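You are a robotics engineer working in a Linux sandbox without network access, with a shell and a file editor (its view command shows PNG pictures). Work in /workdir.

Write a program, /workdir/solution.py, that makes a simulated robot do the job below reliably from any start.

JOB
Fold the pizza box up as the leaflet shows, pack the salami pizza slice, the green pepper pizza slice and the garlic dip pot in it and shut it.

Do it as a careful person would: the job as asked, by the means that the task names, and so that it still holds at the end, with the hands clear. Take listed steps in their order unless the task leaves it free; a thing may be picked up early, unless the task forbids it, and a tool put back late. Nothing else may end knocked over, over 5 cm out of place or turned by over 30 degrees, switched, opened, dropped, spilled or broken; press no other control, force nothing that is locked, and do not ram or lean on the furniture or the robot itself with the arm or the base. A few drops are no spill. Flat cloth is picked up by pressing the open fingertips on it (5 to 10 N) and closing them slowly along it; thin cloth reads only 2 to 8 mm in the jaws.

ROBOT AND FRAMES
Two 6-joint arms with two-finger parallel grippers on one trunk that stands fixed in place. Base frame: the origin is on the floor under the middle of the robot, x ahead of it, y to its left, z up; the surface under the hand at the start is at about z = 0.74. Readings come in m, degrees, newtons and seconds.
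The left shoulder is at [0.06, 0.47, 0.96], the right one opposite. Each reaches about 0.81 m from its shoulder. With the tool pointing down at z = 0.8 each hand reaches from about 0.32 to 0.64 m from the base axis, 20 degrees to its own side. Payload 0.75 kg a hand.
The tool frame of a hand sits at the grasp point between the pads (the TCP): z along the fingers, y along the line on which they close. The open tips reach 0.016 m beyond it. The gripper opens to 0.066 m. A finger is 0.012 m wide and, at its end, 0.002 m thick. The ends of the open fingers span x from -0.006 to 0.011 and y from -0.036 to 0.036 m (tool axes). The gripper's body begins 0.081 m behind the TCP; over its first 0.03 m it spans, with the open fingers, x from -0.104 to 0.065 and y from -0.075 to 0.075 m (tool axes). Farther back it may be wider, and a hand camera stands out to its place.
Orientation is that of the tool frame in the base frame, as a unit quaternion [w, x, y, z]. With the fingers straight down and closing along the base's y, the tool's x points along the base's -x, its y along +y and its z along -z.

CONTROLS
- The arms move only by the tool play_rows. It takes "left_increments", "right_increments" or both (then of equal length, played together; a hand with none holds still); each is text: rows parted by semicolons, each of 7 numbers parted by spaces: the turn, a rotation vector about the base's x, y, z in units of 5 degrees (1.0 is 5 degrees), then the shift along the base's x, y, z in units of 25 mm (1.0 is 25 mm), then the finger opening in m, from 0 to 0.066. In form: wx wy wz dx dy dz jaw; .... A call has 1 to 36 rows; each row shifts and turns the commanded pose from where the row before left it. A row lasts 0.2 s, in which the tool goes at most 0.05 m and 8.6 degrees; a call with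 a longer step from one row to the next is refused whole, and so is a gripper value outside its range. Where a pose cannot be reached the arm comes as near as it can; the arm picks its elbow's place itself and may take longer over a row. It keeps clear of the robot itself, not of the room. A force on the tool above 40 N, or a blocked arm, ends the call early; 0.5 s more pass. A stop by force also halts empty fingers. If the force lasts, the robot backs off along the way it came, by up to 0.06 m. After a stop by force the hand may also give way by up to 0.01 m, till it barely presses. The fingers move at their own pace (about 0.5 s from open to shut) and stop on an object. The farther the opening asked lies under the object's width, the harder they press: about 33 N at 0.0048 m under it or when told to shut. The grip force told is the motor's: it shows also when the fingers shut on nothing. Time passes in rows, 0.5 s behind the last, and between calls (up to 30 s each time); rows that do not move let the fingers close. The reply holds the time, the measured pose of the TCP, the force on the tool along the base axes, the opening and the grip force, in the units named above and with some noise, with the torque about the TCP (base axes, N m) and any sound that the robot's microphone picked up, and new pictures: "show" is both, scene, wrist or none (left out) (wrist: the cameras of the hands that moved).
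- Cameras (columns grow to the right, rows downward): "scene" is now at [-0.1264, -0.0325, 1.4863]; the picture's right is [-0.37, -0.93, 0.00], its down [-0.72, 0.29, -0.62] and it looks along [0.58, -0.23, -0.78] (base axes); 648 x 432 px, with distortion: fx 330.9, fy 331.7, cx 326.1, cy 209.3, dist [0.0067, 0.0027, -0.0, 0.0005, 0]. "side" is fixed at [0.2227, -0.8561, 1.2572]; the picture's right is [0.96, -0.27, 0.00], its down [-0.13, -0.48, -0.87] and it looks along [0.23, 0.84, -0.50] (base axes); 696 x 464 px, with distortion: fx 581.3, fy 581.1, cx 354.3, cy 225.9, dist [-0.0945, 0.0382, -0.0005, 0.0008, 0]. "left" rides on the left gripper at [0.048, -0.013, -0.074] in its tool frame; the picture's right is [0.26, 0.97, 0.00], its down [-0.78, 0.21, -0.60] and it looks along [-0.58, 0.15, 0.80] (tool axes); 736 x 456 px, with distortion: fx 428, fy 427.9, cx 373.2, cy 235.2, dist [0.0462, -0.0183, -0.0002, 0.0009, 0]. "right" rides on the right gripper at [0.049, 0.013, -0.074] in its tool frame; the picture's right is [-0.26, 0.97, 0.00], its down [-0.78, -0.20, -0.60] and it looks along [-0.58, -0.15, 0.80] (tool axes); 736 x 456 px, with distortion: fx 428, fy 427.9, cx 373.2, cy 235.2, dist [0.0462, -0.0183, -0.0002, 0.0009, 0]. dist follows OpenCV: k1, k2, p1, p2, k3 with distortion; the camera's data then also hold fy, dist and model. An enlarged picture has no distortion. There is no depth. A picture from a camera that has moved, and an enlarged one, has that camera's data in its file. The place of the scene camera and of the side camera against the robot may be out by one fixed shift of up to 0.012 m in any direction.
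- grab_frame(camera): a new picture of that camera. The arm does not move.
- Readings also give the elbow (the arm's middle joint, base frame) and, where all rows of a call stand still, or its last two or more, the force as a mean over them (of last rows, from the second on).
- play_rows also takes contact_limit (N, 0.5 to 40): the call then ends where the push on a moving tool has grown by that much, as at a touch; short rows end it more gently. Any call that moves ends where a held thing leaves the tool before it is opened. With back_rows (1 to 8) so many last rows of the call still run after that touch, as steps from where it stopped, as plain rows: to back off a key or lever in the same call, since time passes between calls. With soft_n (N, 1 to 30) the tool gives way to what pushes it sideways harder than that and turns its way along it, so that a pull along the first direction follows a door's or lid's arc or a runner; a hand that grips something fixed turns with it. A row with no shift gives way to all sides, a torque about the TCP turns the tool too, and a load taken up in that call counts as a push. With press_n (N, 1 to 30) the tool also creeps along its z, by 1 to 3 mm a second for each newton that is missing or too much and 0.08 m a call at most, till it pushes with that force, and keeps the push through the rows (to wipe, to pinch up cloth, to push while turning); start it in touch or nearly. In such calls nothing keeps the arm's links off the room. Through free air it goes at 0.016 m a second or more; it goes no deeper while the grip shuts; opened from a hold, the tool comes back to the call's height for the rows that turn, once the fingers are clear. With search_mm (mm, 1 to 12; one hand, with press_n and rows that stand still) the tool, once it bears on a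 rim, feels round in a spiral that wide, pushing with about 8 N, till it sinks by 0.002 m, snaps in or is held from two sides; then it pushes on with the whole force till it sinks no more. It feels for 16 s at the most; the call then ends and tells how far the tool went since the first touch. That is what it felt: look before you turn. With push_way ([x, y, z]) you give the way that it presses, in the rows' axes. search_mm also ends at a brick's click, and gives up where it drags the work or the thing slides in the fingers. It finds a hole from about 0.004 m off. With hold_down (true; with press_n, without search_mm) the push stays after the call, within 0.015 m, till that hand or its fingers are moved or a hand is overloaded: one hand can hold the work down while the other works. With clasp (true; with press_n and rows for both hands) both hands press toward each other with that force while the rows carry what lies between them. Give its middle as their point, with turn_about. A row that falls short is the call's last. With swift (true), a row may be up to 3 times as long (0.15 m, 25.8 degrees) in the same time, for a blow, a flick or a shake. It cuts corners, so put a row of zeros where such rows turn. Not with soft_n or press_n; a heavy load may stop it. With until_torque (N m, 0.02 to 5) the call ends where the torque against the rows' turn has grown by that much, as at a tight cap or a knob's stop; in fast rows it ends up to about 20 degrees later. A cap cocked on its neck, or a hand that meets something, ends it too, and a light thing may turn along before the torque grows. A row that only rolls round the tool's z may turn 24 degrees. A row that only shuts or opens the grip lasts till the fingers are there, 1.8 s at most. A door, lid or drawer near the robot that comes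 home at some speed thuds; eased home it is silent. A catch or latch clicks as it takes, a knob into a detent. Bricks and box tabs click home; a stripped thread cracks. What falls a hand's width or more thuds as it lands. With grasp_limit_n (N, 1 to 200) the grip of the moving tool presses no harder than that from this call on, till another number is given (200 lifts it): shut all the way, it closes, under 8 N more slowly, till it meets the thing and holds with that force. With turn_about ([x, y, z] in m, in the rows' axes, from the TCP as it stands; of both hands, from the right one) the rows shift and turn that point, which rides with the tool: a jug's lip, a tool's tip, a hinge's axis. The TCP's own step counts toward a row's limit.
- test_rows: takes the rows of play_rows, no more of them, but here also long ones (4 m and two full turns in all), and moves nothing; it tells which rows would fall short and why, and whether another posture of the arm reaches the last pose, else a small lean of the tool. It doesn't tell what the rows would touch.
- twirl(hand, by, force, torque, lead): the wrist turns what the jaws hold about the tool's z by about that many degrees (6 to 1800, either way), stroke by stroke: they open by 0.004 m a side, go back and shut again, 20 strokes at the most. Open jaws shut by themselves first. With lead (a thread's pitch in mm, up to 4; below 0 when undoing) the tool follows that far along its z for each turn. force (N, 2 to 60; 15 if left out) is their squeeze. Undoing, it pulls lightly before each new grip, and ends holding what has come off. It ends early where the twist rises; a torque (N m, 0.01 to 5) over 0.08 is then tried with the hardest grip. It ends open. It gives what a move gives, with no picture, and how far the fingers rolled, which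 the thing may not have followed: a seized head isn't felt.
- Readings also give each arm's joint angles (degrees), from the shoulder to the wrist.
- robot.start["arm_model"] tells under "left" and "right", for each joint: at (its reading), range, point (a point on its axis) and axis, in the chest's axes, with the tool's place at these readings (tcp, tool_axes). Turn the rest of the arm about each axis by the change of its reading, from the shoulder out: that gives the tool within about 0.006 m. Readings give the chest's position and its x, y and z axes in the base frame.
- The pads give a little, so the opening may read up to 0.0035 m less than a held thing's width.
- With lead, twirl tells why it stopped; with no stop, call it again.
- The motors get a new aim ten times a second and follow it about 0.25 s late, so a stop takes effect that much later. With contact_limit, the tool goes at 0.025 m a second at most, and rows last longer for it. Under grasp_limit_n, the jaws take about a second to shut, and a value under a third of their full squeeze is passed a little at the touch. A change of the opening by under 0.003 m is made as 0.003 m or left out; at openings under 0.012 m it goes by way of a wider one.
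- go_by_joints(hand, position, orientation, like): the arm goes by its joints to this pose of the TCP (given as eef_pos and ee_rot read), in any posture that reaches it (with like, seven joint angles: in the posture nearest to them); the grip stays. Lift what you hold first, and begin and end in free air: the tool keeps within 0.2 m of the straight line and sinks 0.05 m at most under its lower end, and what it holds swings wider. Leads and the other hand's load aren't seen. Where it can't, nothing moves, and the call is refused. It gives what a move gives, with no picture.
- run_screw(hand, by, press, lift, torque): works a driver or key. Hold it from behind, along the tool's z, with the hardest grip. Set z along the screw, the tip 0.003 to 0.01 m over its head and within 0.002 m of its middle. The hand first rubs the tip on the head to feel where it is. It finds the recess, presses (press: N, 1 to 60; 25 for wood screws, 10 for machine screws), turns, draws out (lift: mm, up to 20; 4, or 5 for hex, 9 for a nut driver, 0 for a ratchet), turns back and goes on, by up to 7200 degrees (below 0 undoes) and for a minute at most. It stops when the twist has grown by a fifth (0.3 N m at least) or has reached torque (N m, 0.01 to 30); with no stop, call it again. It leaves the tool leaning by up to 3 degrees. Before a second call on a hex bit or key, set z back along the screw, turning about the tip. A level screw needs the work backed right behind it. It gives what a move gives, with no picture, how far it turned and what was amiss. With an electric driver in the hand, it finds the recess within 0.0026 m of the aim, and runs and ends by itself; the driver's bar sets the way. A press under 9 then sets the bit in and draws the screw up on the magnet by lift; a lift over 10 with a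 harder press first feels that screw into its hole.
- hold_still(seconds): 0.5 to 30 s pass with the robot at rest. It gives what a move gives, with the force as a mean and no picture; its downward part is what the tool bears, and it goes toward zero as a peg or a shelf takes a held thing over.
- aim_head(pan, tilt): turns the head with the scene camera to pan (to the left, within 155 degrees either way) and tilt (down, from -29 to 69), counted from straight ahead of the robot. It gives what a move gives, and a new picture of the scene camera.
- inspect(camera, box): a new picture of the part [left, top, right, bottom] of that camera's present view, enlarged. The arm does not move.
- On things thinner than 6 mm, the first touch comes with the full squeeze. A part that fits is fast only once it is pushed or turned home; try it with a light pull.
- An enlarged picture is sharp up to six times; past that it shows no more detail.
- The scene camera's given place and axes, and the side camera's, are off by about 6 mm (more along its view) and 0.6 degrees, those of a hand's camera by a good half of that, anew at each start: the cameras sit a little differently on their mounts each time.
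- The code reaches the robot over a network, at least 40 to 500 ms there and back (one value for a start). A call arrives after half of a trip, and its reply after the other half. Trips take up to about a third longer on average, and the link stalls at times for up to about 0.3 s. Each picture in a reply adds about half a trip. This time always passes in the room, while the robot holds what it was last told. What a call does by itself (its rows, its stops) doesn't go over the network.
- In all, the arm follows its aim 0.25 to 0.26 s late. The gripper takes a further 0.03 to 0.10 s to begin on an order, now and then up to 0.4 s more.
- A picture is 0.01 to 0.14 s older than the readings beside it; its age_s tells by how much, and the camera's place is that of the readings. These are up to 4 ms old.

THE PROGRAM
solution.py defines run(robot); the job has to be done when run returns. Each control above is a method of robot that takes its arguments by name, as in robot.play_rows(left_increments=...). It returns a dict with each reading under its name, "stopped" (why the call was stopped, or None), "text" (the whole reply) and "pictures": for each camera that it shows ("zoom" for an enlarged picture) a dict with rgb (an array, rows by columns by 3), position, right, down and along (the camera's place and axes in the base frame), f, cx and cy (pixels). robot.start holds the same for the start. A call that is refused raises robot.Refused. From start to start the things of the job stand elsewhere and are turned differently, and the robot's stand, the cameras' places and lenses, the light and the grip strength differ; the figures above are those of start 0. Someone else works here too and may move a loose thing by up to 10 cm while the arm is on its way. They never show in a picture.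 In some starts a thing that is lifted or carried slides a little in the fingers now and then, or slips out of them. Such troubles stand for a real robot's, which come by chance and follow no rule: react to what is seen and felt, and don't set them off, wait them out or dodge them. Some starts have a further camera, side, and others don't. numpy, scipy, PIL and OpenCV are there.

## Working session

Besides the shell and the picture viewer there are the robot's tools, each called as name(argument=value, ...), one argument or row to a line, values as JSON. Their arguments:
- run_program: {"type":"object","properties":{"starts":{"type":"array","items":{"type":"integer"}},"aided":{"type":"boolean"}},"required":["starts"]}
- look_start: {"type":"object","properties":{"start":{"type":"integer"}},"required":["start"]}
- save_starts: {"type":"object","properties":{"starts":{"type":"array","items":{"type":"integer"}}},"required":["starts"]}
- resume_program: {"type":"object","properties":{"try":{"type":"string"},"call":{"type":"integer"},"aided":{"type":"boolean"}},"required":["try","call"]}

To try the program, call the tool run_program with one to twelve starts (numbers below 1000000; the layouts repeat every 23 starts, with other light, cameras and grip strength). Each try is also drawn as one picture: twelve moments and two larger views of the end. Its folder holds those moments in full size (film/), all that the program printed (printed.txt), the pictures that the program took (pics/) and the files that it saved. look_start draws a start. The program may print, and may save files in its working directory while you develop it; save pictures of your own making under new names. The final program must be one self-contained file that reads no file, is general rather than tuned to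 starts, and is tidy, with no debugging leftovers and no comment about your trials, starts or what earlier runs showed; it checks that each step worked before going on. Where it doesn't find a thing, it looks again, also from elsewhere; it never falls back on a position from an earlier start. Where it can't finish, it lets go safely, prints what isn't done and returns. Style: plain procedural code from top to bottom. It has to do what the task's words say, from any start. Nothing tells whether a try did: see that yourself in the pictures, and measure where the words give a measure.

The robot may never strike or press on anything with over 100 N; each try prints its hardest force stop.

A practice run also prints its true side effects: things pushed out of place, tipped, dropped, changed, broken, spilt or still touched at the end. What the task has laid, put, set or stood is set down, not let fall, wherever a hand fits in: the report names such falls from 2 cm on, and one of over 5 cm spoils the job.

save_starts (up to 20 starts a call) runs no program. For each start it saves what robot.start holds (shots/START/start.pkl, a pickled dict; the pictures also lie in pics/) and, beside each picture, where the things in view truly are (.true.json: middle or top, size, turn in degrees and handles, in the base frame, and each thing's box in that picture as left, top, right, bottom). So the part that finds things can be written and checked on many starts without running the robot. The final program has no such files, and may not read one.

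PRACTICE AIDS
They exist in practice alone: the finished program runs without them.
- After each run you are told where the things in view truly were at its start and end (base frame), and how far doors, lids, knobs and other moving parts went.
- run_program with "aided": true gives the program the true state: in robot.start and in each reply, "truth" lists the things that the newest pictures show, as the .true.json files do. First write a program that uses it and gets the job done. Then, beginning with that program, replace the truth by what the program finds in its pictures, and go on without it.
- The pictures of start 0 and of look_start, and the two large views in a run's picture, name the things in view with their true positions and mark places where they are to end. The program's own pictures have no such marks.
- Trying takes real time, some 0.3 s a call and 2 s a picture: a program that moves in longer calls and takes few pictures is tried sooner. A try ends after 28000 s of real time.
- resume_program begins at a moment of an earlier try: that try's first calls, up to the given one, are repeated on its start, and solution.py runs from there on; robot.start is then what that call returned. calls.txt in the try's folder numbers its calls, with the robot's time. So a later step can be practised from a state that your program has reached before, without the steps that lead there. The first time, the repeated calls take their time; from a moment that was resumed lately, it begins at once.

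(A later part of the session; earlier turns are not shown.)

```bash
cd /workdir/dev && sed -n 1,420p job.py
```

```text
# ------------------------------------------------------------ common moves

def other(hand):
    return HANDS[hand == "left"]


def shifted(w, by, **changes):
    return dict(w, point=w["point"] + by, **changes)


def radial(a):
    return X * cos(a) + Z * sin(a)


def outward(hand, point):
    """The level way from a shoulder to a point."""
    return unit((point - S["chest"] - np.array(ARM[hand]["model"]["point"][1]) * 1000) * [1, 1, 0])


def slanted(hand, lean, flip=1):
    """Tool axes in the box's frame: leaning away from the hand's own side, closing along x."""
    side = ARM[hand]["side"]
    return tool(-Z * cos(lean) - side * Y * sin(lean), flip * side * X)


def risen(hand, height=110):
    w = ARM[hand]["aim"]
    return shifted(w, Z * max(0, height - w["point"][2]), force=np.zeros(3))


def park(*hands):
    move({hand: [risen(hand)] for hand in hands}, rest=0)
    for hand in hands:
        if ARM[hand]["adrift"]:
            regain_track(hand)
    places = {hand: np.array([300, 430 * ARM[hand]["side"], 190.0]) for hand in hands}
    move({hand: swing(hand, way(WORLD, p, tool(-Z, np.cross(Z, outward(hand, p))), OPEN))
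          for hand, p in places.items()})


def lift_off(*hands):
    aims = {hand: dict(ARM[hand]["aim"], force=np.zeros(3)) for hand in hands}
    move({hand: [w, shifted(w, 12 * Z)] for hand, w in aims.items()}, step=6, rest=0)


def let_go(*hands):
    lift_off(*hands)
    park(*hands)


def withdraw():
    """Gets the hands clear after a mishap: food is put back, the jaws let go and back out the way they point."""
    note('MISHAP',sys.exc_info()[1])
    way_back, S["way back"] = S["way back"], []
    if way_back and gap("right") > 20:
        go("right", dict(risen("right", 80), jaw=0), *way_back, step=10)
    for hand in sorted(HANDS, key=lambda hand: -ARM[hand]["aim"]["force"][2]):
        if ARM[hand]["aim"]["point"][2] < 180:
            w = dict(ARM[hand]["aim"], force=np.zeros(3), jaw=min(OPEN, gap(hand) + 10))
            go(hand, w, rest=3, grasp_limit_n=200)
            go(hand, shifted(w, 5 * Z - 50 * w["R"][:, 2]), step=8)
    for hand in HANDS:
        park(hand)


def nudge(hand, by):
    arm = ARM[hand]
    arm["bias"] = arm["bias"] + solve_joints(hand, tcp_of(arm["aim"]) + by, arm["aim"]["R"], arm["q"]) - arm["q"]


def hover(hand, place):
    """Takes a hand to place(), which depends on where the box lies, till the box is seen to lie there."""
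    for _ in range(3):
        box = S["box"]
        travel(hand, place())
        look()
        if apart(box, S["box"]) < 10:
            return
    raise Mishap("the box does not lie still")


def hold(hand, spot, press):
    """Pins the card to the table with the fingertips, at a spot (x, y, lean, opening) of the box."""
    x, y, lean, jaw = spot

    def at(height, force=0):
        return way(S["box"], [x, y, height], slanted(hand, lean), jaw, (6, 0, 16), -force * Z)

    hover(hand, lambda: at(110))
    go(hand, at(110), at(12))
    settle(hand, within=3)
    go(hand, at(CARD), at(CARD, press), step=4)
    ARM[hand]["pin"] = ARM[hand]["aim"]
    look()


def work(hand, ways, **options):
    """Moves a hand while the other one, which pins the card, meets most of its level push."""
    pin = ARM[other(hand)]["pin"]
    holding = [dict(pin, force=pin["force"] - 0.8 * w["force"] * [1, 1, 0]) for w in ways]
    move({hand: ways, other(hand): holding}, **options)


# ------------------------------------------------------------- calibration

# What a hand camera looks at (y on the blank), from how far, and the tool's lean, cant and roll.
VIEWS = {
    "left": [(130, 320, 45, 30, -150), (130, 200, -15, 30, 90), (60, 240, 15, 15, 90), (-40, 240, 0, -30, 0),
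             (60, 280, 15, 0, 0), (130, 240, -15, 30, 0), (60, 240, 15, 0, -90), (130, 280, 45, -30, -180)],
    "right": [(-100, 320, 30, 15, 90), (-180, 240, 15, 0, 90), (-100, 280, 0, -30, 30), (-260, 280, -15, 30, 30),
              (-180, 280, 15, 0, 0), (-100, 320, 45, -30, -90), (-260, 320, 45, -30, -180), (-100, 240, 30, 15, -120)]}


def view_from(hand, target, distance, lean, cant, roll):
    side, mount = ARM[hand]["side"], ARM[hand]["mount"]
    out = outward(hand, target)
    R = turn(out, cant * side) @ tool(out * sin(lean) - Z * cos(lean), np.cross(Z, out)) @ turn(Z, roll * side)
    p = target - R @ apply(mount, distance * Z)
    travel(hand, way(WORLD, [p[0], p[1], max(p[2], 100)], R, OPEN, np.zeros(3)), rest=3)
    return photo(hand)


def calibrate():
    """Uses the flat blank as a target to learn where the hands and the cameras truly are."""
    park(*HANDS)
    for pan, tilt in [(5, 55), (-5, 52), (12, 57)]:
        control("aim_head", pan=pan, tilt=tilt)
        S.update(head=WORLD, overview=photo("scene"))
        pictures = [find_blank()]
        note('found',agreement(pictures[0],8))
        if agreement(pictures[0], 8) < 0.5:
            continue
        for hand in HANDS:
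            views = [view_from(hand, apply(S["box"], y * Y), *how) for y, *how in VIEWS[hand]]
            park(hand)
            learn_colours(views)
            pictures += map(survey, views)
        fit_robot(pictures)
        for hand in HANDS:
            take_stock(hand)
        pictures.append(survey(close_up(all_corners(), 40)))
        shares = [agreement(picture) for picture in pictures]
        note('cal',xyt(S['box']),ARM['left']['offset'],ARM['right']['offset'],np.round(shares,2)*100)
        if min(shares[0], shares[-1], np.median(shares[1:9]), np.median(shares[9:])) > 0.7:
            return
    raise Trouble("the flat blank was not found")


def review(*what):
    """Looks with the hands clear; if the box is not found, the left hand's camera searches from above."""
    for y in (130, -40):
        try:
            return look(*what)
        except Mishap:
            fit_place(survey(view_from("left", np.array([420, y, 0]), 340, 15, 0, 0)), [40, 10])
            park("left")
    look(*what)


# ---------------------------------------------------------- moving the box

def slide_blank(x, y, heading):
    """Slides the flat blank over the table under the fingertips of both hands."""
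    goal = frame([x, y, 0], turn(Z, heading))
    spots, leans = {"left": (0, 30), "right": (35, -237)}, {"left": 25, "right": 8}

    def at(hand, box, height, force=(0, 0, 0)):
        return way(WORLD, apply(box, [*spots[hand], height]), slanted(hand, leans[hand]), 0, (6, 0, 16), force)

    if apart(S["box"], goal) < 15:
        return
    move({hand: swing(hand, at(hand, S["box"], 110)) for hand in HANDS}, rest=0)
    for _ in range(7):
        start = S["box"]
        move({hand: [at(hand, start, 14)] for hand in HANDS})
        settle(*HANDS, within=3)
        look()
        if apart(start, S["box"]) > 10:
            continue
        # The fingertips slip on the card, so they go somewhat farther than it is to go.
        shares = np.linspace(0, 1 + min(0.6, 20 / apart(start, goal)), 5)
        shift, spin = unapply(start, goal[:3, 3]), heading - turn_of(start[:3, :3])[2]
        stops = [moved(start, share * np.r_[shift[:2], spin]) for share in shares]
        move({hand: [at(hand, start, CARD), at(hand, start, CARD, -8 * Z)] for hand in HANDS}, step=5)
        ways = {}
        for hand in HANDS:
            drag = 5 * unit(at(hand, goal, 0)["point"] - at(hand, start, 0)["point"])
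            ways[hand] = [at(hand, box, CARD, drag - 8 * Z) for box in stops]
        move(ways, step=6, rest=2)
        for hand in HANDS:
            ARM[hand]["aim"] = shifted(ARM[hand]["aim"], -miss(hand) * [1, 1, 0])
        lift_off(*HANDS)
        S["box"] = stops[2]
        look()
        if apart(S["box"], goal) < 15:
            break
    park(*HANDS)
    look()
    if apart(S["box"], goal) > 35:
        raise Mishap("the blank could not be slid into place")


def carry_box(x, y, heading):
    """Pulls the box over the table by its far side wall."""
    goal = frame([x, y, 0], turn(Z, heading))

    def at(box, height, jaw):
        return way(box, [91.5, 40, height], slanted("left", 15), jaw)

    for _ in range(4):
        if apart(S["box"], goal) < 10:
            return
        hover("left", lambda: at(S["box"], 110, 36))
        go("left", at(S["box"], 110, 36), at(S["box"], 30, 36))
        settle("left", within=2)
        go("left", at(S["box"], 30, 0), rest=4, grasp_limit_n=10)
        st('grip','left')
        if gap("left") > 0.8:
            go("left", at(goal, 30, 0), step=6)
            settle("left", within=1.5)
            st('there','left',goal)
            S["box"] = goal
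        go("left", at(S["box"], 30, 30), rest=2, grasp_limit_n=200)
        park("left")
        look()
    if apart(S["box"], goal) > 20:
        raise Mishap("the box could not be moved into place")


def bring_box(x, y, heading):
    """Takes the box to where both arms reach what they have to do next."""
    if S["folds"]["far side"] < 15:
        slide_blank(x, y, heading)
    elif S["folds"]["far side"] > 70:
        carry_box(x, y, heading)


# ----------------------------------------------------------------- folding

FRONT = ("front wall", "wall top", "inner wall")
FLOOR_SPOT = (0, -35, 40, 0)
LID_SPOT = (0, -206, 39, 0)


def crease_at(name, x, y):
    """A crease's frame, moved along the crease to lie abreast of a place on the box."""
    C = crease(name)
    return C @ frame([0, unapply(C, apply(S["box"], [x, y, 0]))[1], 0])


def scoop(lean, cant, side):
    """Tool axes in a crease's frame: the jaws close across the crease."""
    up = X * sin(lean) + Z * cos(lean)
    return tool(-up * cos(cant) - Y * sin(cant), side * (X * cos(lean) - Z * sin(lean)))


def springs_back_to(top):
    return 0.665 * (top - 15) - 4


def follow(hand, at, C, angles, stretches, inward=0, again=0, step=6):
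    """Carries a panel round its crease; what the hand falls behind is made up in the next stretch."""
    for arc in np.array_split(angles, min(stretches, len(angles))) + [angles[-1:]] * again:
        work(hand, [at(a) for a in arc], step=step)
        st('arc %d'%arc[-1],hand,C,[D['tag']])
        out = C[:3, :3] @ unit(where(hand, ARM[hand]["aim"]["tip"], C) * [1, 0, 1])
        ahead = np.cross(out, C[:3, 1])
        lag = np.clip(miss(hand) @ ahead, -10, 10)
        if again and arc[-1] == angles[-1] and abs(lag) < 1.5:
            break
        nudge(hand, 0.7 * lag * ahead + inward * np.clip(miss(hand) @ out, -8, 8) * out)


def fold_up(name, hand, length, place, need, top, flip=-1):
    """Wedges a fingertip under a panel's edge and carries the panel round to `top`; that takes `need` N."""
    D['tag']=name
    C = crease_at(name, *place)
    sense = np.sign((S["box"][:3, 1] * ARM[hand]["side"] + S["box"][:3, 0]) @ C[:3, 1])
    side, push = flip * sense, max(7, 1.7 * need)

    def at(point, force, lean=16, cant=25, toe=4, jaw=OPEN):
        R = turn(Z, toe * sense) @ scoop(lean, cant * sense, side)
        return way(C, point, R, jaw, fingertip(side, jaw) + 6 * sense * side * X, force)

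    def beside(out, height, force):
        return at([length + out, 0, height], force, 6, -3, -8)

    def under(a, off=0, load=1):
        depth = np.interp(a, [30, 72], [5, length * 0.25])
        point = radial(a) * length - radial(max(a, 72)) * depth - radial(a + 90) * (CARD / 2 + off)
        ears = np.interp(a, [132, 142], [0, 10]) if "side" in name else 0
        inward = np.interp(a, [15, 30, 45, 90], [push, need, 0.55 * need, 0.15 * need])
        force = (need * min(1, a / 15) + ears) * radial(a + 90) - inward * radial(a)
        lean = np.interp(a, [90, 150], [16, 34 if name == "flap" else 16])
        return at(point, force * load, lean, jaw=np.interp(a, [30, 70], [OPEN, 30]))

    now = S["folds"][name]
    if 15 < now < 60:
        start = shifted(under(now, 4, 0), C[:3, 0] * 16)
        travel(hand, shifted(start, 90 * Z), start)
        settle(hand, within=2)
        go(hand, under(now, 4, 0), step=5)
    else:
        travel(hand, beside(7, 110, 0 * Z), beside(7, 9, 0 * Z))
        settle(hand)
        go(hand, beside(7, -1, -5 * Z), step=4)
        work(hand, [beside(1.7, -1, -(push + 2) * X - 5 * Z)], step=2)
        st('edge',hand,C,[name])
        work(hand, [at([length + 1.5, 0, -1.5], -(push + 1) * X - 4 * Z, 6, 25, -8),
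                    at([length - 2, 0, -1.5], -(push + 2) * X - 3 * Z)], step=2.5)
        st('toe',hand,C,[name])
        follow(hand, under, C, np.arange(8, 45, 2.0), 5)
        now = 45
    follow(hand, under, C, np.arange(min(top, 132), now, -3.0)[::-1], 4, 0.4, step=8)
    if top > 132:
        follow(hand, under, C, np.arange(top, 132, -2.0)[::-1], 3, 0.4, again=3, step=8)
    ARM[hand]["bias"] *= 0
    rest = springs_back_to(top) - 6
    work(hand, [under(a, min(5, (top - a) / 8), 0) for a in np.linspace(top - 5, rest, 10)], step=10)
    st('back',hand,C,[name])
    away = radial(min(85, rest)) * (0.25 * length + 5) + 4 * X
    go(hand, shifted(ARM[hand]["aim"], C[:3, :3] @ away), step=10, rest=0)
    go(hand, risen(hand))
    S["folds"][name] = springs_back_to(top)


def finger_shape(side, jaw):
    return np.array([[1 + x * (6 + d / 3), side * (jaw / 2 + y), 16 - d]
                     for d in range(0, 50, 2) for x in (-1, 1) for y in (0.035 * d, 2 + 0.4 * d)])


def push_ear(name, hand, top, tilt=0):
    """Sweeps an ear of a standing wall inward with the side of a finger."""
    D['tag']=name
    C = crease(name)
    up, to_crease = np.sign(C[2, 1]) * Y, C[:3, :3].T @ S["box"][:3, :3]
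    side = -np.sign((to_crease @ slanted(hand, 30, -1))[2, 1])

    def at(a, height=0, off=0, force=0):
        R = to_crease @ slanted(hand, 30 + tilt * np.interp(a, [-30, 60], [1, 0]), -1)
        jaw, normal = np.interp(a, [-20, 30], [OPEN, 40]), radial(a + 90)
        shape = (finger_shape(side, jaw) - fingertip(side, jaw)) @ R.T
        bulge = (shape[shape @ up < 38] @ normal).max()
        point = radial(a) * 42 - normal * (bulge + CARD / 2 + off) + up * (height - 16)
        w = way(C, point, R, jaw, fingertip(side, jaw), force * normal)
        return shifted(w, Z * max(0, 8 - w["point"][2]))

    now = S["folds"][name]
    travel(hand, at(now, 100, 12), at(now, 0, 12))
    settle(hand, within=3)
    for arc in np.array_split(np.linspace(now, top, 28), 4):
        go(hand, *[at(a, force=2.5) for a in arc], step=8, rest=3 if arc[-1] == top else 1)
        st('push %d'%arc[-1],hand,C,[name,PANELS[name][0]])
    go(hand, *[at(a, off=3) for a in np.linspace(top - 15, 75, 6)], at(75, 100, 5), step=12)
    S["folds"][name] = 85


def press_side(name):
    """Brings a side wall back upright; folding its ears has pulled it outward."""
    D['tag']='press '+name
    C = crease_at(name, 0, 50)
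    R = C[:3, :3].T @ S["box"][:3, :3] @ slanted("left", 30, -1)

    def at(a, up=0, force=0):
        point = radial(a) * 32 - radial(a + 90) * CARD / 2 + up * Z
        return way(C, point, R, 50, fingertip(np.sign(R[0, 1]), 50), force * radial(a + 90))

    travel("left", at(55, 70), at(55))
    settle("left", within=2)
    go("left", at(80, 0, 1), at(96, 0, 4), step=4, rest=5)
    go("left", at(60), at(60, 70), step=10)
    S["folds"][name] = 90
    st('out','left',C,[name])


def roll_inner_wall():
    """Rolls the inner wall over the ears with the left hand and squeezes it against the front wall."""
    D['tag']='roll'
    hand, C = "left", crease("front wall")

    def pusher(wall, top, inner, force=0 * Z, off=0):
        fold, way_on = top + inner, wall + top + inner
        off += CARD / 2 + np.interp(fold, [120, 150], [2, 0])
        point = 48.9 * radial(wall) + 6.7 * radial(wall + top) - off * radial(way_on + 90) \
            + np.interp(fold, [110, 150], [35, 42]) * radial(way_on)
        return way(C, point, scoop(np.interp(fold, [80, 150], [40, 0]), 0, 1), 56, fingertip(-1, 56), force)

    def clamp(x, jaw, force, height=3):
        return way(C, [x, 0, height], scoop(0, 0, 1), jaw, MID_TIP, force)

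    def pad(height, force, jaw=24):
        return way(C, [face, 0, height], scoop(0, 0, 1), jaw, fingertip(-1, jaw), force)

    now = [S["folds"][name] for name in FRONT]
    outside = shifted(pusher(*now, off=22), 45 * C[:3, :3] @ radial(now[0]))
    travel(hand, shifted(outside, 45 * Z), outside)
    go(hand, pusher(*now, off=22), pusher(*now, off=6), step=15)
    settle(hand, within=2)
    st('under',hand,C,FPS)
    # The three folds and the push along x and z, stage by stage.
    stages = np.array([[0, 0, 0, 0, 0], [90, 7, 6, -4, 0], [90, 30, 13, -5, -4], [90, 60, 13, -2, -7],
                       [90, 92, 16, 2, -8], [90, 95, 55, 6, -5]], float)
    stages[:, :3] = np.maximum(stages[:, :3], now)
    for stretch in np.array_split(np.linspace(0, 5, 26), 5):
        keys = [[np.interp(u, range(6), column) for column in stages.T] for u in stretch]
        work(hand, [pusher(*key[:3], key[3] * X + key[4] * Z) for key in keys], step=5)
        st('roll %.1f'%stretch[-1],hand,C,FPS)
        nudge(hand, 0.4 * np.clip(miss(hand), -4, 4))
    work(hand, [clamp(-11, 42, 6 * X - 3 * Z, 2)], step=3, rest=2)
    st('low',hand,C,FPS)
    ARM[hand]["bias"] *= 0
    work(hand, [clamp(-11, 24, 8 * X), clamp(-8, 0, 10 * X + 5 * Z)], rest=5)
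    st('clamp',hand,C,FPS)
    for pull in (10, 14, 18):
        if gap(hand) > 11:
            work(hand, [clamp(3.5 - gap(hand) / 2, 0, pull * X + 8 * Z)], rest=6)
            st('out %d'%pull,hand,C,FPS)
    face = where(hand, fingertip(-1, gap(hand)), C)[0]
```

```bash
cd /workdir/dev && sed -n 421,803p job.py
```

```text
    ARM[hand]["aim"] = pad(3, 10 * X + 5 * Z, gap(hand))
    work(hand, [pad(3, 12 * X), pad(16, 12 * X + 8 * Z)], step=3)
    for height in (12, 8, 3):
        work(hand, [pad(height, 10 * X - 9 * Z)], step=1, rest=3)
    st('drag',hand,C,FPS)
    work(hand, [pad(3, 5 * X - 4 * Z)], rest=10)
    work(hand, [pad(3, 0 * X), shifted(pad(5, 0 * X), -6 * C[:3, 0])], step=2, rest=3)
    st('free',hand,C,FPS)
    go(hand, risen(hand))
    S["folds"].update(dict.fromkeys(FRONT, 90))


def press_ridge():
    """Presses on top of the rolled wall, which sends its tabs into their slots."""
    def at(height, force=0):
        return way(S["box"], [0, 90.5, height], slanted("left", 0), OPEN, MID_TIP, -force * Z)

    hover("left", lambda: at(110))
    go("left", at(110), at(60))
    settle("left")
    for force in (5, 22):
        go("left", at(53, force), step=3, rest=5)
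        st('ridge %d'%force,'left',None,FPS)
    go("left", at(53), at(80), step=8)


def fold_panel(name, hand, place, spot, enough, top, *how, **options):
    """Folds a panel with the box at `place`, farther each time, till it stays at `enough` degrees."""
    ears = [ear for ear in EARS if PANELS[ear][0] == name]
    for more in (0, 2, 4, 5):
        try:
            bring_box(*place)
            hold(other(hand), spot, 20)
            fold_up(name, hand, *how, top + more, **options)
            S["folds"].update(dict.fromkeys(ears, -38))
            park(hand)
            let_go(other(hand))
        except Mishap:
            withdraw()
        review([name, *ears], [(0, 0, 0), (45, 0, 0), (88, -38, -38)])
        if S["folds"][name] >= enough:
            return
    raise Trouble("the %s does not stay folded" % name)


def fold_ear(name, hand, place, spot, tilt=0):
    for top in (160, 163, 166, 168):
        try:
            bring_box(*place)
            hold(other(hand), spot, 15)
            push_ear(name, hand, top, tilt)
            park(hand)
            let_go(other(hand))
        except Mishap:
            withdraw()
        review([PANELS[name][0], name], [(84, angle) for angle in (-40, 0, 45, 85)])
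        if S["folds"][name] > 72:
            return
    raise Trouble("the %s does not stay folded" % name)


def fold_sides():
    fold_panel("far side", "left", (380, 120, 0), (-10, -35, 35, OPEN), 78, 159, 49.1, (0, 42), 7)
    fold_panel("near side", "right", (413, 106, 2), (15, -2, 30, OPEN), 78, 159, 49.1, (0, -68), 7, flip=1)


def fold_ears():
    fold_ear("near back ear", "right", (412, 106, 1), (0, 25, 30, OPEN))
    fold_ear("far back ear", "right", (388, 115, -6), (0, 25, 30, OPEN), tilt=5)
    fold_ear("far front ear", "left", (388, 115, -6), FLOOR_SPOT)
    fold_ear("near front ear", "left", (388, 115, -6), FLOOR_SPOT)


def fold_front():
    for _ in range(4):
        try:
            bring_box(388, 115, -6)
            hold("right", FLOOR_SPOT, 21)
            press_side("near side")
            press_side("far side")
            if S["folds"]["front wall"] < 28:
                fold_up("front wall", "left", 103.6, (0, 0), 3.5, 88)
                park("left")
                look(["front wall"], [(0,), (45,)])
            if S["folds"]["front wall"] >= 28:
                roll_inner_wall()
            park("left")
            let_go("right")
        except Mishap:
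            withdraw()
        review(FRONT, [(0, 0, 0), (45, 0, 0), (45, 45, 45), (90, 90, 90)])
        if S["folds"]["front wall"] > 82 and S["folds"]["wall top"] + S["folds"]["inner wall"] > 160:
            break
    else:
        raise Trouble("the inner wall does not lock")
    S["folds"].update({name: 90 for name in PANELS if name in FRONT or "side" in name or "front ear" in name})
    try:
        press_ridge()
        park("left")
    except Mishap:
        withdraw()
    review()


def fold_lid_edges():
    fold_panel("far wing", "right", (400, 146, -2), LID_SPOT, 86, 166, 41, (0, -285), 8)
    fold_panel("near wing", "right", (388, 158, 11), LID_SPOT, 86, 168, 41, (0, -285), 8)
    # The flap has to stay short of upright: its spring against the inner wall is what keeps the lid shut.
    fold_panel("flap", "right", (388, 158, 11), LID_SPOT, 68, 140, 39.5, (0, 0), 8)


# -------------------------------------------------------------------- food

# Where each thing goes in the box: x, y and the way a slice points.
PLACES = {"salami pizza slice": (44, -12, 76), "green pepper pizza slice": (-44, -12, 104), "garlic dip pot": (0, 42, 90)}


def food_near(name, point, reach):
    """The thing's frame, if the scene camera shows it within reach of a point."""
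    region = [(int(v - reach), int(v + reach)) for v in point[:2]]
    picture = close_up([[x, y, z] for x in region[0] for y in region[1] for z in (0, 35)], 0)
    score, T = spot_food(picture, name, region)
    seen_food(name,score,T)
    return T if score > 0.35 else None


def find_food(name):
    """Looks for a thing beside the box, then on it, then from above with the right hand's camera."""
    for point in ([440, -390], [400, -100], [400, 120]):
        T = food_near(name, point, 210)
        if T is not None:
            return T
    for y in (-400, -200, 0):
        picture = view_from("right", np.array([420, y, 0]), 320, 15, 0, 0)
        park("right")
        score, T = spot_food(picture, name, [(220, 620), (y - 200, y + 200)])
        if score > 0.35:
            return T
    raise Trouble("the %s was not found" % name)


def put_in_box(name, T):
    """Takes a thing, which was seen at T, lightly by its sides and sets it down at its place."""
    hand, pot = "right", "pot" in name
    x, y, heading = PLACES[name]
    goal = S["box"] @ frame([x, y, CARD], turn(Z, heading))
    lean, middle, tip = (33, [0, 0, 20], [1, 0, 0]) if pot else (22, [-11, 0, 11], [1, 0, 10])
    outline = [[-40, 0, 0], [40, 0, 0]]

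    def at(T, up, jaw, back=0):
        return way(T, middle + up * Z - back * X, tool(X * sin(lean) - Z * cos(lean), Y), jaw, tip)

    def over(T, height, jaw):
        return at(T, height - T[2, 3], jaw)

    travel(hand, over(T, 90, OPEN), rest=0)
    for _ in range(4):
        go(hand, at(T, 26, OPEN, 12), step=20)
        settle(hand, within=2)
        before, T = T, food_near(name, T[:3, 3], 170)
        if T is None:
            raise Mishap("the %s has gone" % name)
        if apart(before, T, outline) < 7:
            T = before
            break
        go(hand, over(before, 66, OPEN), over(T, 66, OPEN), rest=0)
    go(hand, at(T, 0, OPEN), step=8)
    settle(hand, within=1.5)
    go(hand, at(T, 0, 0), rest=7, grasp_limit_n=5 if pot else 4)
    rep('grip',name,T)
    width, S["way back"] = gap(hand), [over(T, 70, 0), at(T, 0, 0)]
    if not 25 < width < 58:
        raise Mishap("the grip missed the %s" % name)
    for ways, step in [([at(T, 15, 0)], 5), ([over(T, 70, 0), over(goal, 70, 0)], 20), ([at(goal, 14, 0)], 12)]:
        go(hand, *ways, step=step)
        if gap(hand) < 20:
            raise Mishap("the %s has slipped out" % name)
    settle(hand, within=1.5)
    rep('over',name,goal)
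    go(hand, at(goal, -1, 0), step=4, rest=2)
    S["way back"], jaw = [], min(OPEN, width + 12)
    go(hand, at(goal, -1, jaw), rest=3)
    go(hand, at(goal, 25, jaw), step=8, rest=0)
    go(hand, risen(hand), grasp_limit_n=200)
    rep('off',name,goal)


def is_packed(name):
    T = food_near(name, S["box"][:3, 3], 130)
    return T is not None and np.abs(unapply(S["box"], T[:3, 3])[:2] - PLACES[name][:2]).max() < 18


def pack_food():
    for tries_left in range(9, -1, -1):
        name = next((name for name in PLACES if not is_packed(name)), None)
        if name is None:
            return
        if not tries_left:
            raise Trouble("the %s could not be packed" % name)
        D['tag']=name
        try:
            bring_box(350, 92, -6)
            put_in_box(name, find_food(name))
            park("right")
        except Mishap:
            withdraw()
        review()


# ----------------------------------------------------------------- the lid

LID = ("back wall", "lid")


def on_lid(back, lid, r, force=(0, 0, 0)):
    """The shut right fingers on the lid's outer face, r from its crease."""
    tilt = back + lid
    off = np.interp(tilt, [140, 180], [0, 4])
    point = apply(panel_frame("lid", WORLD, {"back wall": back, "lid": lid}), [20, -145.6 - r, -off])
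    return way(S["box"], point, slanted("right", np.interp(tilt, [60, 120, 150], [55, 42, 52])), 0, MID_TIP, force)


def lid_at(tilt):
    back = min(90, tilt - min(11, tilt / 8))
    push = np.interp(tilt, [20, 80, 145, 160], [1, 2.5, 2.5, 3]) * (Y * sin(tilt) + Z * cos(tilt))
    return on_lid(back, tilt - back, np.interp(tilt, [50, 80, 100, 125], [165, 100, 90, 85]), push)


def lid_tilt():
    return S["folds"]["back wall"] + S["folds"]["lid"]


def lift_lid():
    """Lifts the flat lid by a wing, so far that it stays a little off the table afterwards."""
    def pinch(tilt, jaw, force=0, up=0):
        folds = dict(S["folds"], **{"back wall": 0.62 * tilt, "lid": 0.38 * tilt})
        point = apply(panel_frame("far wing", WORLD, folds), [111, -265, CARD / 2]) + up * Z
        R = turn(Y, 90 - S["folds"]["far wing"]) @ slanted("right", 15 - 0.45 * tilt)
        return way(S["box"], point, R, jaw, MID_TIP, force * (Y * sin(tilt) + Z * cos(tilt)))

    travel("right", pinch(0, 30, up=80), pinch(0, 30))
    settle("right", within=2)
    go("right", pinch(0, 0), rest=4, grasp_limit_n=8)
    st('pinch','right',None,LPS)
    go("right", *[pinch(tilt, 0, 2) for tilt in np.arange(2, 63, 3.0)], step=12)
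    st('raised','right',None,LPS)
    go("right", *[pinch(tilt, 0) for tilt in np.arange(59, 22, -4.0)], rest=2)
    go("right", pinch(23, 26), rest=2, grasp_limit_n=200)
    go("right", pinch(23, 26, up=70), rest=0)
    park("right")
    S["folds"].update({"back wall": 10, "lid": 3})
    look(LID, [(0, 0), (10, 3)])


def raise_lid():
    """The left hand holds the box by its far wall, while the right one pushes the lid up from behind."""
    D['tag']='lid'

    def rim(height, jaw, force=0, y=40):
        return way(S["box"], [91.5, y, height], slanted("left", 42, -1), jaw, MID_TIP, -force * Z)

    held = lid_tilt() < 115
    if held:
        hover("left", lambda: rim(120, 26, y=100))
        go("left", rim(120, 26, y=100), rim(66, 26, y=60), rim(38, 26))
        settle("left", within=2)
        go("left", rim(38, 0), rest=4)
        go("left", rim(38, 0, 6))
        st('rim','left',None,LPS)
    if lid_tilt() < 8:
        lift_lid()
    if lid_tilt() < 8:
        raise Mishap("the lid has not come off the table")
    if lid_tilt() < 45:
        start = 15
        travel("right", on_lid(30, 0, 260), on_lid(7.5, 0, 235), step=20)
        go("right", on_lid(7.5, 0, 165), step=10)
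    else:
        start = min(lid_tilt() - 25, 120)
        travel("right", shifted(lid_at(start), -70 * S["box"][:3, 1]))
    st('under','right',None,LPS)
    for arc in np.array_split(np.arange(start, 131, 3.0), 3):
        go("right", *map(lid_at, arc), step=12)
        st('lid %d'%arc[-1],'right',None,LPS)
    if held:
        go("left", rim(38, 22), rest=3)
        go("left", rim(66, 22, y=70), rim(70, 22, y=130), step=10, rest=0)
        go("left", rim(170, 22, y=160))
    go("right", *map(lid_at, np.arange(132, 156, 2.0)), step=8)
    S["folds"].update({"back wall": 90, "lid": 65, "far back ear": 90, "near back ear": 90})
    st('ajar','right',None,LPS)


def astride(rise, fold, lid_off=0, flap_off=0, push=0):
    """The left jaws astride the lid's front corner: one fingertip on the lid, one on the flap."""
    folds = {"back wall": 89, "lid": 91 - rise, "flap": fold}
    top = apply(panel_frame("lid", WORLD, folds), [0, -299, -lid_off])
    front = apply(panel_frame("flap", WORLD, folds), [0, -355, -flap_off])
    jaw = min(OPEN, np.linalg.norm(front - top))
    return way(S["box"], top, tool(np.cross(front - top, X), front - top), jaw, fingertip(-1, jaw),
               -push * Y - (2 + push / 5) * Z * (lid_off == 0))


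def tuck_flap():
    """The left hand takes the lid over and bends the flap in, while the right one backs the box."""
    D['tag']='tuck'

    def backing(y, z, force=0):
        return way(S["box"], [0, y, z], slanted("right", 35), 0, MID_TIP - 6 * X, force * Y)

    def both(*lefts, **options):
        move({"left": lefts, "right": [backing(-99.5, 30, -0.7 * w["force"] @ S["box"][:3, 1]) for w in lefts]}, **options)
        st('tuck','left',None,LPS)
        st('    ','right')

    def pressing(height, force):
        return way(S["box"], [0, 57, height], tool(-Z, Y), 60, fingertip(-1, 60), -force * Z)

    fold = S["folds"]["flap"]
    hover("left", lambda: shifted(astride(26, fold, 14, 12), 40 * Z))
    go("left", astride(26, fold, 14, 12), step=10)
    settle("left", within=2)
    go("left", astride(26, fold, 0, 8), astride(19, fold, 0, 8), step=5)
    st('taken','left',None,LPS)
    go("right", shifted(ARM["right"]["aim"], 25 * Z, force=np.zeros(3)), backing(-120, 85), backing(-112, 30), step=10)
    S["folds"].update({"back wall": 89, "lid": 72})
    look()
    settle("right", within=2)
    go("right", backing(-100, 30), step=4)
    st('backed','right',None,LPS)
    both(*[astride(19, a, push=np.interp(a, [fold, 115], [0, 5])) for a in np.linspace(fold, 115, 8)], step=4, rest=3)
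    both(*[astride(rise, 97 + rise, push=4.5) for rise in np.linspace(18, 10.5, 8)], step=3, rest=3)
    both(pressing(77, 2), step=4, rest=2)
    for height, force in [(55, 2), (52, 3), (52, 6), (52, 9), (52, 12)]:
        if where("left", fingertip(-1, 60))[2] > 52:
            both(pressing(height, force), step=2, rest=3)
    go("right", backing(-112, 32), step=4, rest=0)
    go("left", pressing(52, 0), pressing(62, 0), step=2)
    S["folds"].update({"back wall": 89, "lid": 91})
    let_go(*HANDS)


def shut_lid():
    for _ in range(4):
        try:
            raise_lid()
            tuck_flap()
        except Mishap:
            withdraw()
        control("hold_still", seconds=5)
        review(LID, [(0, 0), (10, 3), (50, 13), (50, 56), (86, 56), (88, 92)])
        if lid_tilt() > 174:
            return
        look(["flap"], [(0,), (40,), (78,)])
        if S["folds"]["flap"] < 50:
            break
    raise Trouble("the lid does not stay shut")


# ----------------------------------------------------------------- the job

STEPS = [("finding the blank", calibrate),
         ("folding the side walls up", fold_sides),
         ("folding the ears in", fold_ears),
         ("folding the front wall up and locking the inner wall", fold_front),
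         ("folding the lid's wings and flap up", fold_lid_edges),
         ("packing the slices and the dip", pack_food),
         ("shutting the lid", shut_lid)]


def run(robot):
    wake(robot)
    for done, (_, step) in enumerate(STEPS):
        try:
            step()
        except (Trouble, robot.Refused) as trouble:
            print("Stopped: %s. Not done: %s." % (trouble, "; ".join(words for words, _ in STEPS[done:])))
            try:
                withdraw()
            except (Trouble, robot.Refused):
                print("The hands could not be moved clear.")
            return
    print("The box is folded, packed and shut.")
```

```bash
cd /workdir/dev && cat hooks.py; echo ------; cat dry.py; echo -----; cat dryaid.py; echo ----; cat feas.py; echo; cat ../lg.sh; cat ../anom.py
```

```text
# ------------------------------------------------------------ development hooks
import pickle, base64, zlib, traceback, sys
np.set_printoptions(precision=1,suppress=True,linewidth=200)
D=dict(n=0,T={},log=[],tag='',map=np.eye(4))
FPS=['front wall','wall top','inner wall','far front ear','near front ear','far side','near side']
LPS=['back wall','lid','far wing','near wing','flap']
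TN={'far side':'left side','near side':'right side','far front ear':'left front ear','near front ear':'right front ear','far back ear':'left back ear','near back ear':'right back ear','far wing':'left lid wing','near wing':'right lid wing','flap':'lid flap'}
def note(*a):
    with open('log.txt','a') as f: print(D['n'],*a,file=f)
def xyt(B): return np.r_[B[:2,3],turn_of(B[:3,:3])[2]]
_control=control
def control(name,**kw):
    before=state() if name in('inspect','grab_frame') else None
    r=_control(name,**kw); D['n']+=1
    if 'truth' in r: D['T'].update({t['name'].replace('pizza box ',''):t for t in r['truth']})
    if 'truth' in r: D['seen']=[t['name'].replace('pizza box ','') for t in r['truth']]
    d={k:v for k,v in r.items() if k not in('pictures','arm_model')}
    d['pictures']={c:{k:v for k,v in p.items() if k!='rgb'} for c,p in r.get('pictures',{}).items()}
    for c,p in r.get('pictures',{}).items(): cv2.imwrite('p%03d_%s.jpg'%(D['n'],c),p['rgb'][:,:,::-1],[1,96])
    d.update(n=D['n'],name=name,kw=kw,state=before,tag=D['tag'],aim={h:ARM[h]['aim'] for h in HANDS},T=dict(D['T']),map=D['map'])
    D['log'].append(d)
    if r.get('stopped'): note('STOP',r['stopped'][:70])
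    for l in r['text'].split('\n'):
        if any(w in l for w in('sound','heard','short','click','thud','reach','itself')): note('>>',l[:200])
    return r
def state():
    s={k:v for k,v in S.items() if k!='robot' and not k.startswith('_')}
    s['reply']={k:v for k,v in S['reply'].items() if k not in('pictures','truth','text','arm_model')}
    if 'overview' in s: s['overview']={k:v for k,v in s['overview'].items() if k not in('rgb','hue','light','areas','border')}
    return pickle.dumps((s,ARM,D['n'],D['T'],D['map']))
def mark(name):
    open('mark_%s.pkl'%name,'wb').write(state()); note('MARK',name)
def true_folds(T=None):
    return {p:(T or D['T']).get(TN.get(p,p),{}).get('now',0) for p in PANELS}
def true_box(T=None,M=None):
    T=T or D['T'];t=T['pizza box'];c=np.array(t['centre'])*1000;c[2]=0
    return (D['map'] if M is None else M)@frame(c,turn(Z,t['yaw']-180))
def st(tag,hand,T=None,parts=()):
    if 'dry' in D: return
    T=S['box'] if T is None else T;a=ARM[hand]['aim'];Q=T[:3,:3].T;extra=[]
    if D['T']:
        t=D['T']['pizza box'];f=true_folds();b=np.linalg.inv(S['box'])@true_box()
        extra=['box %.0f %.0f %.0f'%tuple(xyt(b)),'tilt %d'%t['tilt'] if t['tilt'] else '',*[str(f[p])+('' if TN.get(p,p) in D.get('seen',[]) else '?') for p in parts]]
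    note(tag,hand[0],where(hand,a['tip'],T),'F',np.round(Q@S['reply'][hand+'_ft_force']).astype(int),'gap %.1f'%gap(hand),*extra)
def rep(tag,name,T):
    if 'dry' in D: return
    st(tag,'right',T)
    if D['T']: t=D['T'][name];note('  ',unapply(true_box(),apply(D['map'],np.array(t['centre'])*1000-Z*TABLE)),t['yaw'],t['tilt'],S['reply']['right_gripper_force'])
def peek():
    if 'dry' not in D: close_up(all_corners())
def run(robot):
    if RESUME:
        s,a,D['n'],D['T'],D['map']=pickle.loads(zlib.decompress(base64.b64decode(RESUME)));S.update(s);S.setdefault('way back',[]);ARM.update(a);S['robot']=robot
    else:
        wake(robot);D['T'].update({t['name'].replace('pizza box ',''):t for t in robot.start.get('truth',[])})
    try: main()
    except Trouble as e: note('TROUBLE',e);print('TROUBLE',e)
    except Exception: note('CRASH',traceback.format_exc());print(traceback.format_exc())
    finally:
        note('END',{k:v for k,v in true_folds().items() if abs(v)>1})
        pickle.dump(D['log'],open('log.pkl','wb'))
def main():
    names=[f.__name__ for _,f in STEPS]
    for _,f in STEPS[names.index(FROM) if FROM else 0:]:
        D['tag']=f.__name__;mark(f.__name__);f()
        if f is calibrate and D['T'] and 'dry' not in D:
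            ns=[n for n in PANELS if TN.get(n,n) in D['T'] and n in('lid','flap','inner wall','front wall','back wall','wall top')]
            v=np.array(D['T']['inner wall']['centre'])-D['T']['lid flap']['centre'];c=np.array(D['T']['pizza box']['centre'])*[1000,1000,0]
            D['map']=S['box']@np.linalg.inv(frame(c,turn(Z,np.degrees(np.arctan2(-v[0],v[1])))))
    mark('end')
def seen(picture,names,share):
    o=['look',xyt(S['box']),'%.2f'%share]
    if D['T']:
        f=true_folds();o+=['err',xyt(np.linalg.inv(true_box())@S['box'])]+['%s %d/%d'%(n,S['folds'][n],f[n]) for n in PANELS if n in names or abs(S['folds'][n]-f[n])>10 and TN.get(n,n) in D['seen']]
    else: o+=['%s %d'%(n,S['folds'][n]) for n in names]
    note(*o)
def seen_food(name,score,T):
    o=['food',name[:6],'%.2f'%score,xyt(T),T[2,3]]
    if D['T']: t=D['T'][name];o+=['err',T[:2,3]-apply(D['map'],np.array(t['centre'])*1000)[:2],t['yaw'],t['tilt']]
    note(*o)
------
# dry run of solution.py's main with ideal arms: reach, joint limits, clearances
import sys,os,pickle,numpy as np
from scipy.spatial import cKDTree
os.makedirs('/tmp/dry',exist_ok=True);os.chdir('/tmp/dry')
g={};exec(open('/workdir/solution.py').read(),g);globals().update({k:v for k,v in g.items() if not k.startswith('__')})
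st0=pickle.load(open('/workdir/shots/15/start.pkl','rb'))
def boxpts(x,y,z,d=8):
    a=[np.linspace(lo,hi,max(2,int((hi-lo)/d)+1)) for lo,hi in(x,y,z)];P=np.array(np.meshgrid(*a)).reshape(3,-1).T
    return P[np.any([(P[:,i]==a[i][0])|(P[:,i]==a[i][-1]) for i in range(3)],0)]
BODY=np.vstack([boxpts((-30,30),(-75,75),(-105,-81)),boxpts((-110,-30),(-25,25),(-135,-81)),boxpts((40,65),(-20,20),(-90,-64)),boxpts((-30,30),(-30,30),(-230,-105),12)])
def fingers(j):
    o=[]
    for z in np.arange(16,-81,-4):
        t=min(1,(16-z)/48);w=6+16*t;th=2+19*t
        for s in(1,-1):
            for x in np.linspace(-w,w,5)+1: o+=[(x,s*(j/2+(16-z)*0.035),z),(x,s*(j/2+th),z)]
    return np.array(o)
def cloud(h,q,j):
    p,R,_=kinematics(h,q);m=ARM[h]['model'];w=p-R[:,2]*200
    Q=turn(unit(m['axis'][0]),q[0]-m['at'][0]);sh=np.array(m['point'][1])*1000
    e=S['chest']+sh+Q@turn(unit(m['axis'][1]),q[1]-m['at'][1])@(np.array(m['point'][3])*1000-sh)
    return BODY@R.T+p,fingers(j)@R.T+p,np.linspace(e,w,20)
def paneld(P):
    best=(999,'')
    for n,(_,_,_,o) in PANELS.items():
        L=unapply(panel_frame(n,S['box'],S['folds']),P);o=np.array(o);lo=np.r_[o.min(0),0];hi=np.r_[o.max(0),3]
        best=min(best,(np.linalg.norm(np.maximum(0,np.maximum(lo-L,L-hi)),axis=1).min(),n))
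    return best
REC={}
def row_for(h,w):
    q=solve_joints(h,tcp_of(w),w['R'],ARM[h]['q']);ARM[h]['q']=q;ARM[h]['aim']=w;REC.setdefault(h,[]).append((q,w));return ''
CUR={}
def control(name,**kw):
    if name!='play_rows': return dict(stopped=None,pictures={},text='')
    f=sys._getframe(1)
    while f.f_code.co_name in('move','go','settle','travel','work'): f=f.f_back
    f0=f.f_code.co_name
    n=max(map(len,REC.values()));hh=999;out={h:dict(lim=999,reach=0,tab=999,pan=(999,''),fin=(999,''),x=0,jump=0) for h in REC}
    for k in range(n):
        for h in REC:
            q,w=REC[h][k];CUR[h]=cloud(h,q,w['jaw']);o=out[h];rg=np.array(ARM[h]['model']['range'])[JOINTS]
            o['lim']=min(o['lim'],np.min(np.r_[q-rg[:,0],rg[:,1]-q]));o['reach']=max(o['reach'],np.linalg.norm(tcp_of(w)-w['R'][:,2]*200-S['chest']-[60,470*ARM[h]['side'],0]))
            B=CUR[h][0]
            if '-t' in sys.argv and (B[B[:,0]<195,2]-90).min(initial=999)<10: b=B[B[:,0]<195];print(D['tag'],tcp_of(w),b[b[:,2].argmin()],w['R'][:,2],w['R'][:,0])
            o['tab']=min(o['tab'],B[:,2].min(),(B[B[:,0]<195,2]-90).min(initial=999));o['pan']=min(o['pan'],paneld(B));F=CUR[h][1];o['low']=min(o.get('low',99),F[:,2].min());F=F[F[:,2]>25]
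            if f0 in('hold','let_go'): o['fin']=min(o['fin'],paneld(F))
            o['q4']=min(o.get('q4',99),q[4]);o['x']=max(o['x'],(B[:,0]-0.4*B[:,2]).max())
            if k: o['jump']=max(o['jump'],np.abs(q-REC[h][k-1][0]).max())
        if len(CUR)==2:
            a,b=[np.vstack(CUR[h][:2]) for h in HANDS];ta,tb=cKDTree(a),cKDTree(b)
            hh=min(hh,ta.query(b)[0].min(),ta.query(CUR['right'][2])[0].min()-30,tb.query(CUR['left'][2])[0].min()-30)
    f=sys._getframe(1)
    while f.f_code.co_name in('move','go','settle','travel','work'): f=f.f_back
    s=''
    for h,o in out.items():
        bad=[('lim %d'%o['lim'])*int(o['lim']<6),('reach %d'%o['reach'])*int(o['reach']>600),('tab %d'%o['tab'])*int(o['tab']<20),('pan %d %s'%o['pan'])*int(o['pan'][0]<15),('fin %d %s'%o['fin'])*int(o['fin'][0]<12),('x %d'%o['x'])*int(o['x']>595),('jump %d'%o['jump'])*int(o['jump']>20),('LOW %d'%o['low'])*int(o['low']<-5),('q4 %d'%o['q4'])*int(o['q4']<13)]
        if any(bad) or VERB: s+=' | %s %s %s'%(h[0],' '.join(b for b in bad if b),np.round(ARM[h]['q']).astype(int))
        p,R,_=kinematics(h,ARM[h]['q']);x=Rotation.from_matrix(R).as_quat();r=S['reply'];q7=np.zeros(7);q7[JOINTS]=ARM[h]['q']
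        r.update({h+'_eef_pos':(p+Z*TABLE)/1000,h+'_ee_rot':[x[3],*x[:3]],h+'_joint angles':q7,h+'_finger_gap':max(2,ARM[h]['aim']['jaw'])/1000})
    if (s or hh<15) and D.setdefault("np",[]).append(1) is None and len(D["np"])<(400 if VERB else 100): print(D['tag'],f.f_code.co_name,f.f_lineno-OFF,'hh %d'%hh,s)
    REC.clear();return dict(stopped=None,pictures={},text='')
OFF=open('/workdir/solution.py').read().split('# ------------------------------------------------------------ common moves')[0].count('\n');VERB='-v' in sys.argv
exec(open('/workdir/dev/dryaid.py').read(),g);g.update(row_for=row_for,control=control,note=lambda *a:None,mark=lambda n:None,FROM=None);D['dry']=1
class Rb: start=st0
wake(Rb);S['box']=frame([431,124,0],turn(Z,-2));S['folds']={p:0 for p in PANELS}
if '-e' in sys.argv: exec(sys.argv[sys.argv.index('-e')+1],g)
else: g['STEPS'].pop(0);g['main']()
-----

def look(*a): pass
def regain_track(h): pass
FT={'salami pizza slice':(611,-359,92),'green pepper pizza slice':(526,-368,101),'garlic dip pot':(439,-378,90)}
def food_near(name,p,r):
    x,y,t=FT[name];return frame([x,y,12],turn(Z,t))
PK=set()
def is_packed(n): return n in PK
_put=put_in_box
def put_in_box(n,T): _put(n,T);PK.add(n)
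def gap(h): return 40 if D['tag'] in FT and h=='right' else max(2,ARM[h]['aim']['jaw'])
_slide=slide_blank
def slide_blank(x,y,h):
    S['box']=frame([x,y,0])
----
# worst margins of a piece of the job for several places of the box
import sys,os,pickle,numpy as np
os.makedirs('/tmp/dry',exist_ok=True);os.chdir('/tmp/dry')
g={};exec(open('/workdir/solution.py').read(),g);globals().update({k:v for k,v in g.items() if not k.startswith('__')})
st0=pickle.load(open('/workdir/shots/15/start.pkl','rb'))
BODY=np.array([(x,y,z) for x in(-30,30) for y in(-75,75) for z in(-105,-81)]+[(-110,y,z) for y in(-25,25) for z in(-135,-81)]+[(65,y,z) for y in(-20,20) for z in(-90,-64)]+[(x,y,-230) for x in(-30,30) for y in(-30,30)],float)
W={}
def row_for(h,w):
    q=solve_joints(h,tcp_of(w),w['R'],ARM[h]['q']);ARM[h]['q']=q;ARM[h]['aim']=w
    p,R,_=kinematics(h,q);rg=np.array(ARM[h]['model']['range'])[JOINTS];m=np.r_[q-rg[:,0],rg[:,1]-q];B=BODY@R.T+p
    o=W.setdefault(h[0],dict(lim=(999,0),q4=99,x=0,tab=999,el=999))
    o['lim']=min(o['lim'],(m.min(),m.argmin()%6));o['q4']=min(o['q4'],abs(q[4]));o['el']=min(o['el'],q[2]);o['x']=max(o['x'],(B[:,0]-0.4*B[:,2]).max());o['tab']=min(o['tab'],B[:,2].min(),(B[B[:,0]<195,2]-90).min(initial=999))
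    x=Rotation.from_matrix(R).as_quat();q7=np.zeros(7);q7[JOINTS]=q
    S['reply'].update({h+'_eef_pos':(p+Z*TABLE)/1000,h+'_ee_rot':[x[3],*x[:3]],h+'_joint angles':q7,h+'_finger_gap':max(2,w['jaw'])/1000})
    return ''
exec(open('/workdir/dev/dryaid.py').read(),g);g.update(row_for=row_for,control=lambda name,**kw:dict(stopped=None,pictures={},text=''),note=lambda *a:None,mark=lambda n:None,FROM=None);D['dry']=1
class Rb: start=st0
wake(Rb)
for pl in eval(sys.argv[1]):
    S['box']=frame([*pl[:2],0],turn(Z,pl[2]));S['folds']={p:0 for p in PANELS};park(*HANDS);W.clear()
    exec(sys.argv[2],g)
    print(pl,' | '.join('%s lim %d(j%d) elbow %d q4 %d x %d tab %d'%(h,*o['lim'],o['el'],o['q4'],o['x'],o['tab']) for h,o in sorted(W.items())))

# lg.sh run start [from to]
awk -v a=${3:-0} -v b=${4:-9999} '$1+0>=a && $1+0<=b' /workdir/runs/$1_start$2/log.txt | sed 's/  */ /g; s/\[ /[/g; s/\. / /g; s/\.\]/]/g' | cut -c1-${W:-170}
import sys,re,glob,numpy as np
for d in sorted(glob.glob('/workdir/runs/%s_start*'%sys.argv[1]),key=lambda s:int(s.split('start')[1])):
    L=open(d+'/log.txt').read().split('\n');sh=[];er=[];out=[];cnt={}
    for l in L:
        l=re.sub(r'\s+',' ',l).replace('[ ','[').replace(' ]',']');w=l.split(' ')
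        if len(w)<2: continue
        cnt[w[1]]=cnt.get(w[1],0)+1
        if w[1]=='look':
            m=re.match(r'\d+ look \[.*?\] ([\d.]+)(?: err \[(.*?)\])?(.*)',l);sh.append((float(m[1]),w[0]))
            if m[2]:
                e=np.array(m[2].split(),float);er.append((round(np.hypot(*e[:2]),1),w[0]))
                if any(abs(int(a)-int(b))>8 for a,b in re.findall(r'(-?\d+)/(-?\d+)',m[3])): out.append(w[0]+m[3])
        elif w[1] in('MISHAP','STOP','TROUBLE','CRASH') or w[1]=='>>' and 'click' not in l: out.append(l[:110])
        elif w[1]=='cal': out.append('cal '+l.split('] [')[-1])
    food=[float(re.search(r' (\d\.\d\d) ',l)[1]) for l in L if ' food ' in l]
    print('==',d.split('/')[-1],'share',sorted(sh)[:2],'err',sorted(er)[-1:], {k:cnt.get(k,0) for k in('edge','there','push','under','food','grip','taken','pinch')},'foodmin',min(food,default=0))
    for o in out[:int(sys.argv[2]) if len(sys.argv)>2 else 8]: print('  ',o)
```

```bash
cd /workdir && grep -n "MARK pack" runs/042_start40/log.txt; W=150 sh lg.sh 042 40 470 9999 | head -60; ls runs | tail -20; ls shots | tr '\n' ' '
```

```text
188:442 MARK pack_food
476 look [349.4 91.3 -5.6] 1.00
477 food salami 0.01 [261.1 51.5 92 ] 3.0
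478 food salami 0.64 [519 -305 98] 12.0
483 food salami 0.67 [519 -305 98] 12.0
488 grip r [-10.8 -0.1 10.8] F [1 -7 0] gap 36.8
492 over r [-10.9 0.7 25.6] F [-4 1 -1] gap 36.5
496 off r [-10.6 -0.8 102 ] F [1 0 -5] gap 48.4
499 look [349.5 91.2 -5.6] 1.00
500 food salami 0.73 [393.8 71.7 62 ] 3.0
501 food green 0.14 [392.7 62.6 -101 ] 3.0
502 food green 0.63 [479 -399 105] 12.0
506 food green 0.64 [479 -399 105] 12.0
509 grip r [-10.6 0.6 10.5] F [-3 -6 0] gap 36.8
511 STOP stopped in row 6 (right hand): the held thing left the tool; the comma
511 MISHAP stopped in row 6 (right hand): the held thing left the tool; the commanded pose is now the measured one
519 look [349.5 91.3 -5.6] 1.00
520 food salami 0.72 [393.8 71.7 62 ] 3.0
521 food green 0.14 [392.7 63.6 -101 ] 3.0
522 food green 0.62 [481 -410 105] 12.0
526 food green 0.64 [481 -410 105] 12.0
531 grip r [-10.3 2.3 9.8] F [-1 -4 0] gap 37.1
533 STOP stopped in row 23 (right hand): the held thing left the tool; the comm
533 MISHAP stopped in row 23 (right hand): the held thing left the tool; the commanded pose is now the measured one
541 look [332.9 97.3 -14.7] 1.00
542 food salami 0.72 [374.5 71.7 53 ] 3.0
543 food green 0.14 [372.5 62.6 -109 ] 3.0
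545 look [332.8 97.5 -14.7] 1.00
548 grip l [90.2 39.5 28.6] F [6 -3 0] gap 2.3
552 there l [90.8 39.4 28.8] F [3 -3 -2] gap 2.3
556 look [347.9 94.9 -7.7] 1.00
558 look [347.9 95 -7.7] 1.00
562 grip l [90.7 39.8 29.2] F [2 0 0] gap 2.3
563 there l [90.9 39.1 29.4] F [5 -2 -1] gap 2.3
567 look [347.5 94 -7.5] 1.00
569 look [347.4 94 -7.5] 1.00
573 grip l [91.9 38.8 29.1] F [10 -6 0] gap 2.3
574 there l [90.6 39.2 29.1] F [5 -3 0] gap 2.3
578 look [348 94.8 -7.5] 1.00
580 look [347.9 94.8 -7.5] 1.00
583 grip l [91.9 40.2 29 ] F [7 -3 -1] gap 2.3
584 there l [91.6 40.3 28.9] F [3 -1 0] gap 2.3
588 look [348.9 94 -7.2] 1.00
589 food green 0.02 [414 -350 -177] 12.0
590 food green 0.34 [419 -126 93] 12.0
591 food green 0.13 [391.7 64.7 -104 ] 3.0
603 TROUBLE the green pepper pizza slice was not found
603 END {}
041_start13
041_start14
041_start3
041_start5
041_start6
041_start8
042_start24
042_start25
042_start34
042_start37
042_start38
042_start39
042_start40
042_start42
042_start43
042_start45
043_start40
044_start24
044_start40
044_start5
0 1 10 11 12 13 14 15 16 17 18 19 2 20 21 22 3 4 5 6 7 8 9 
```

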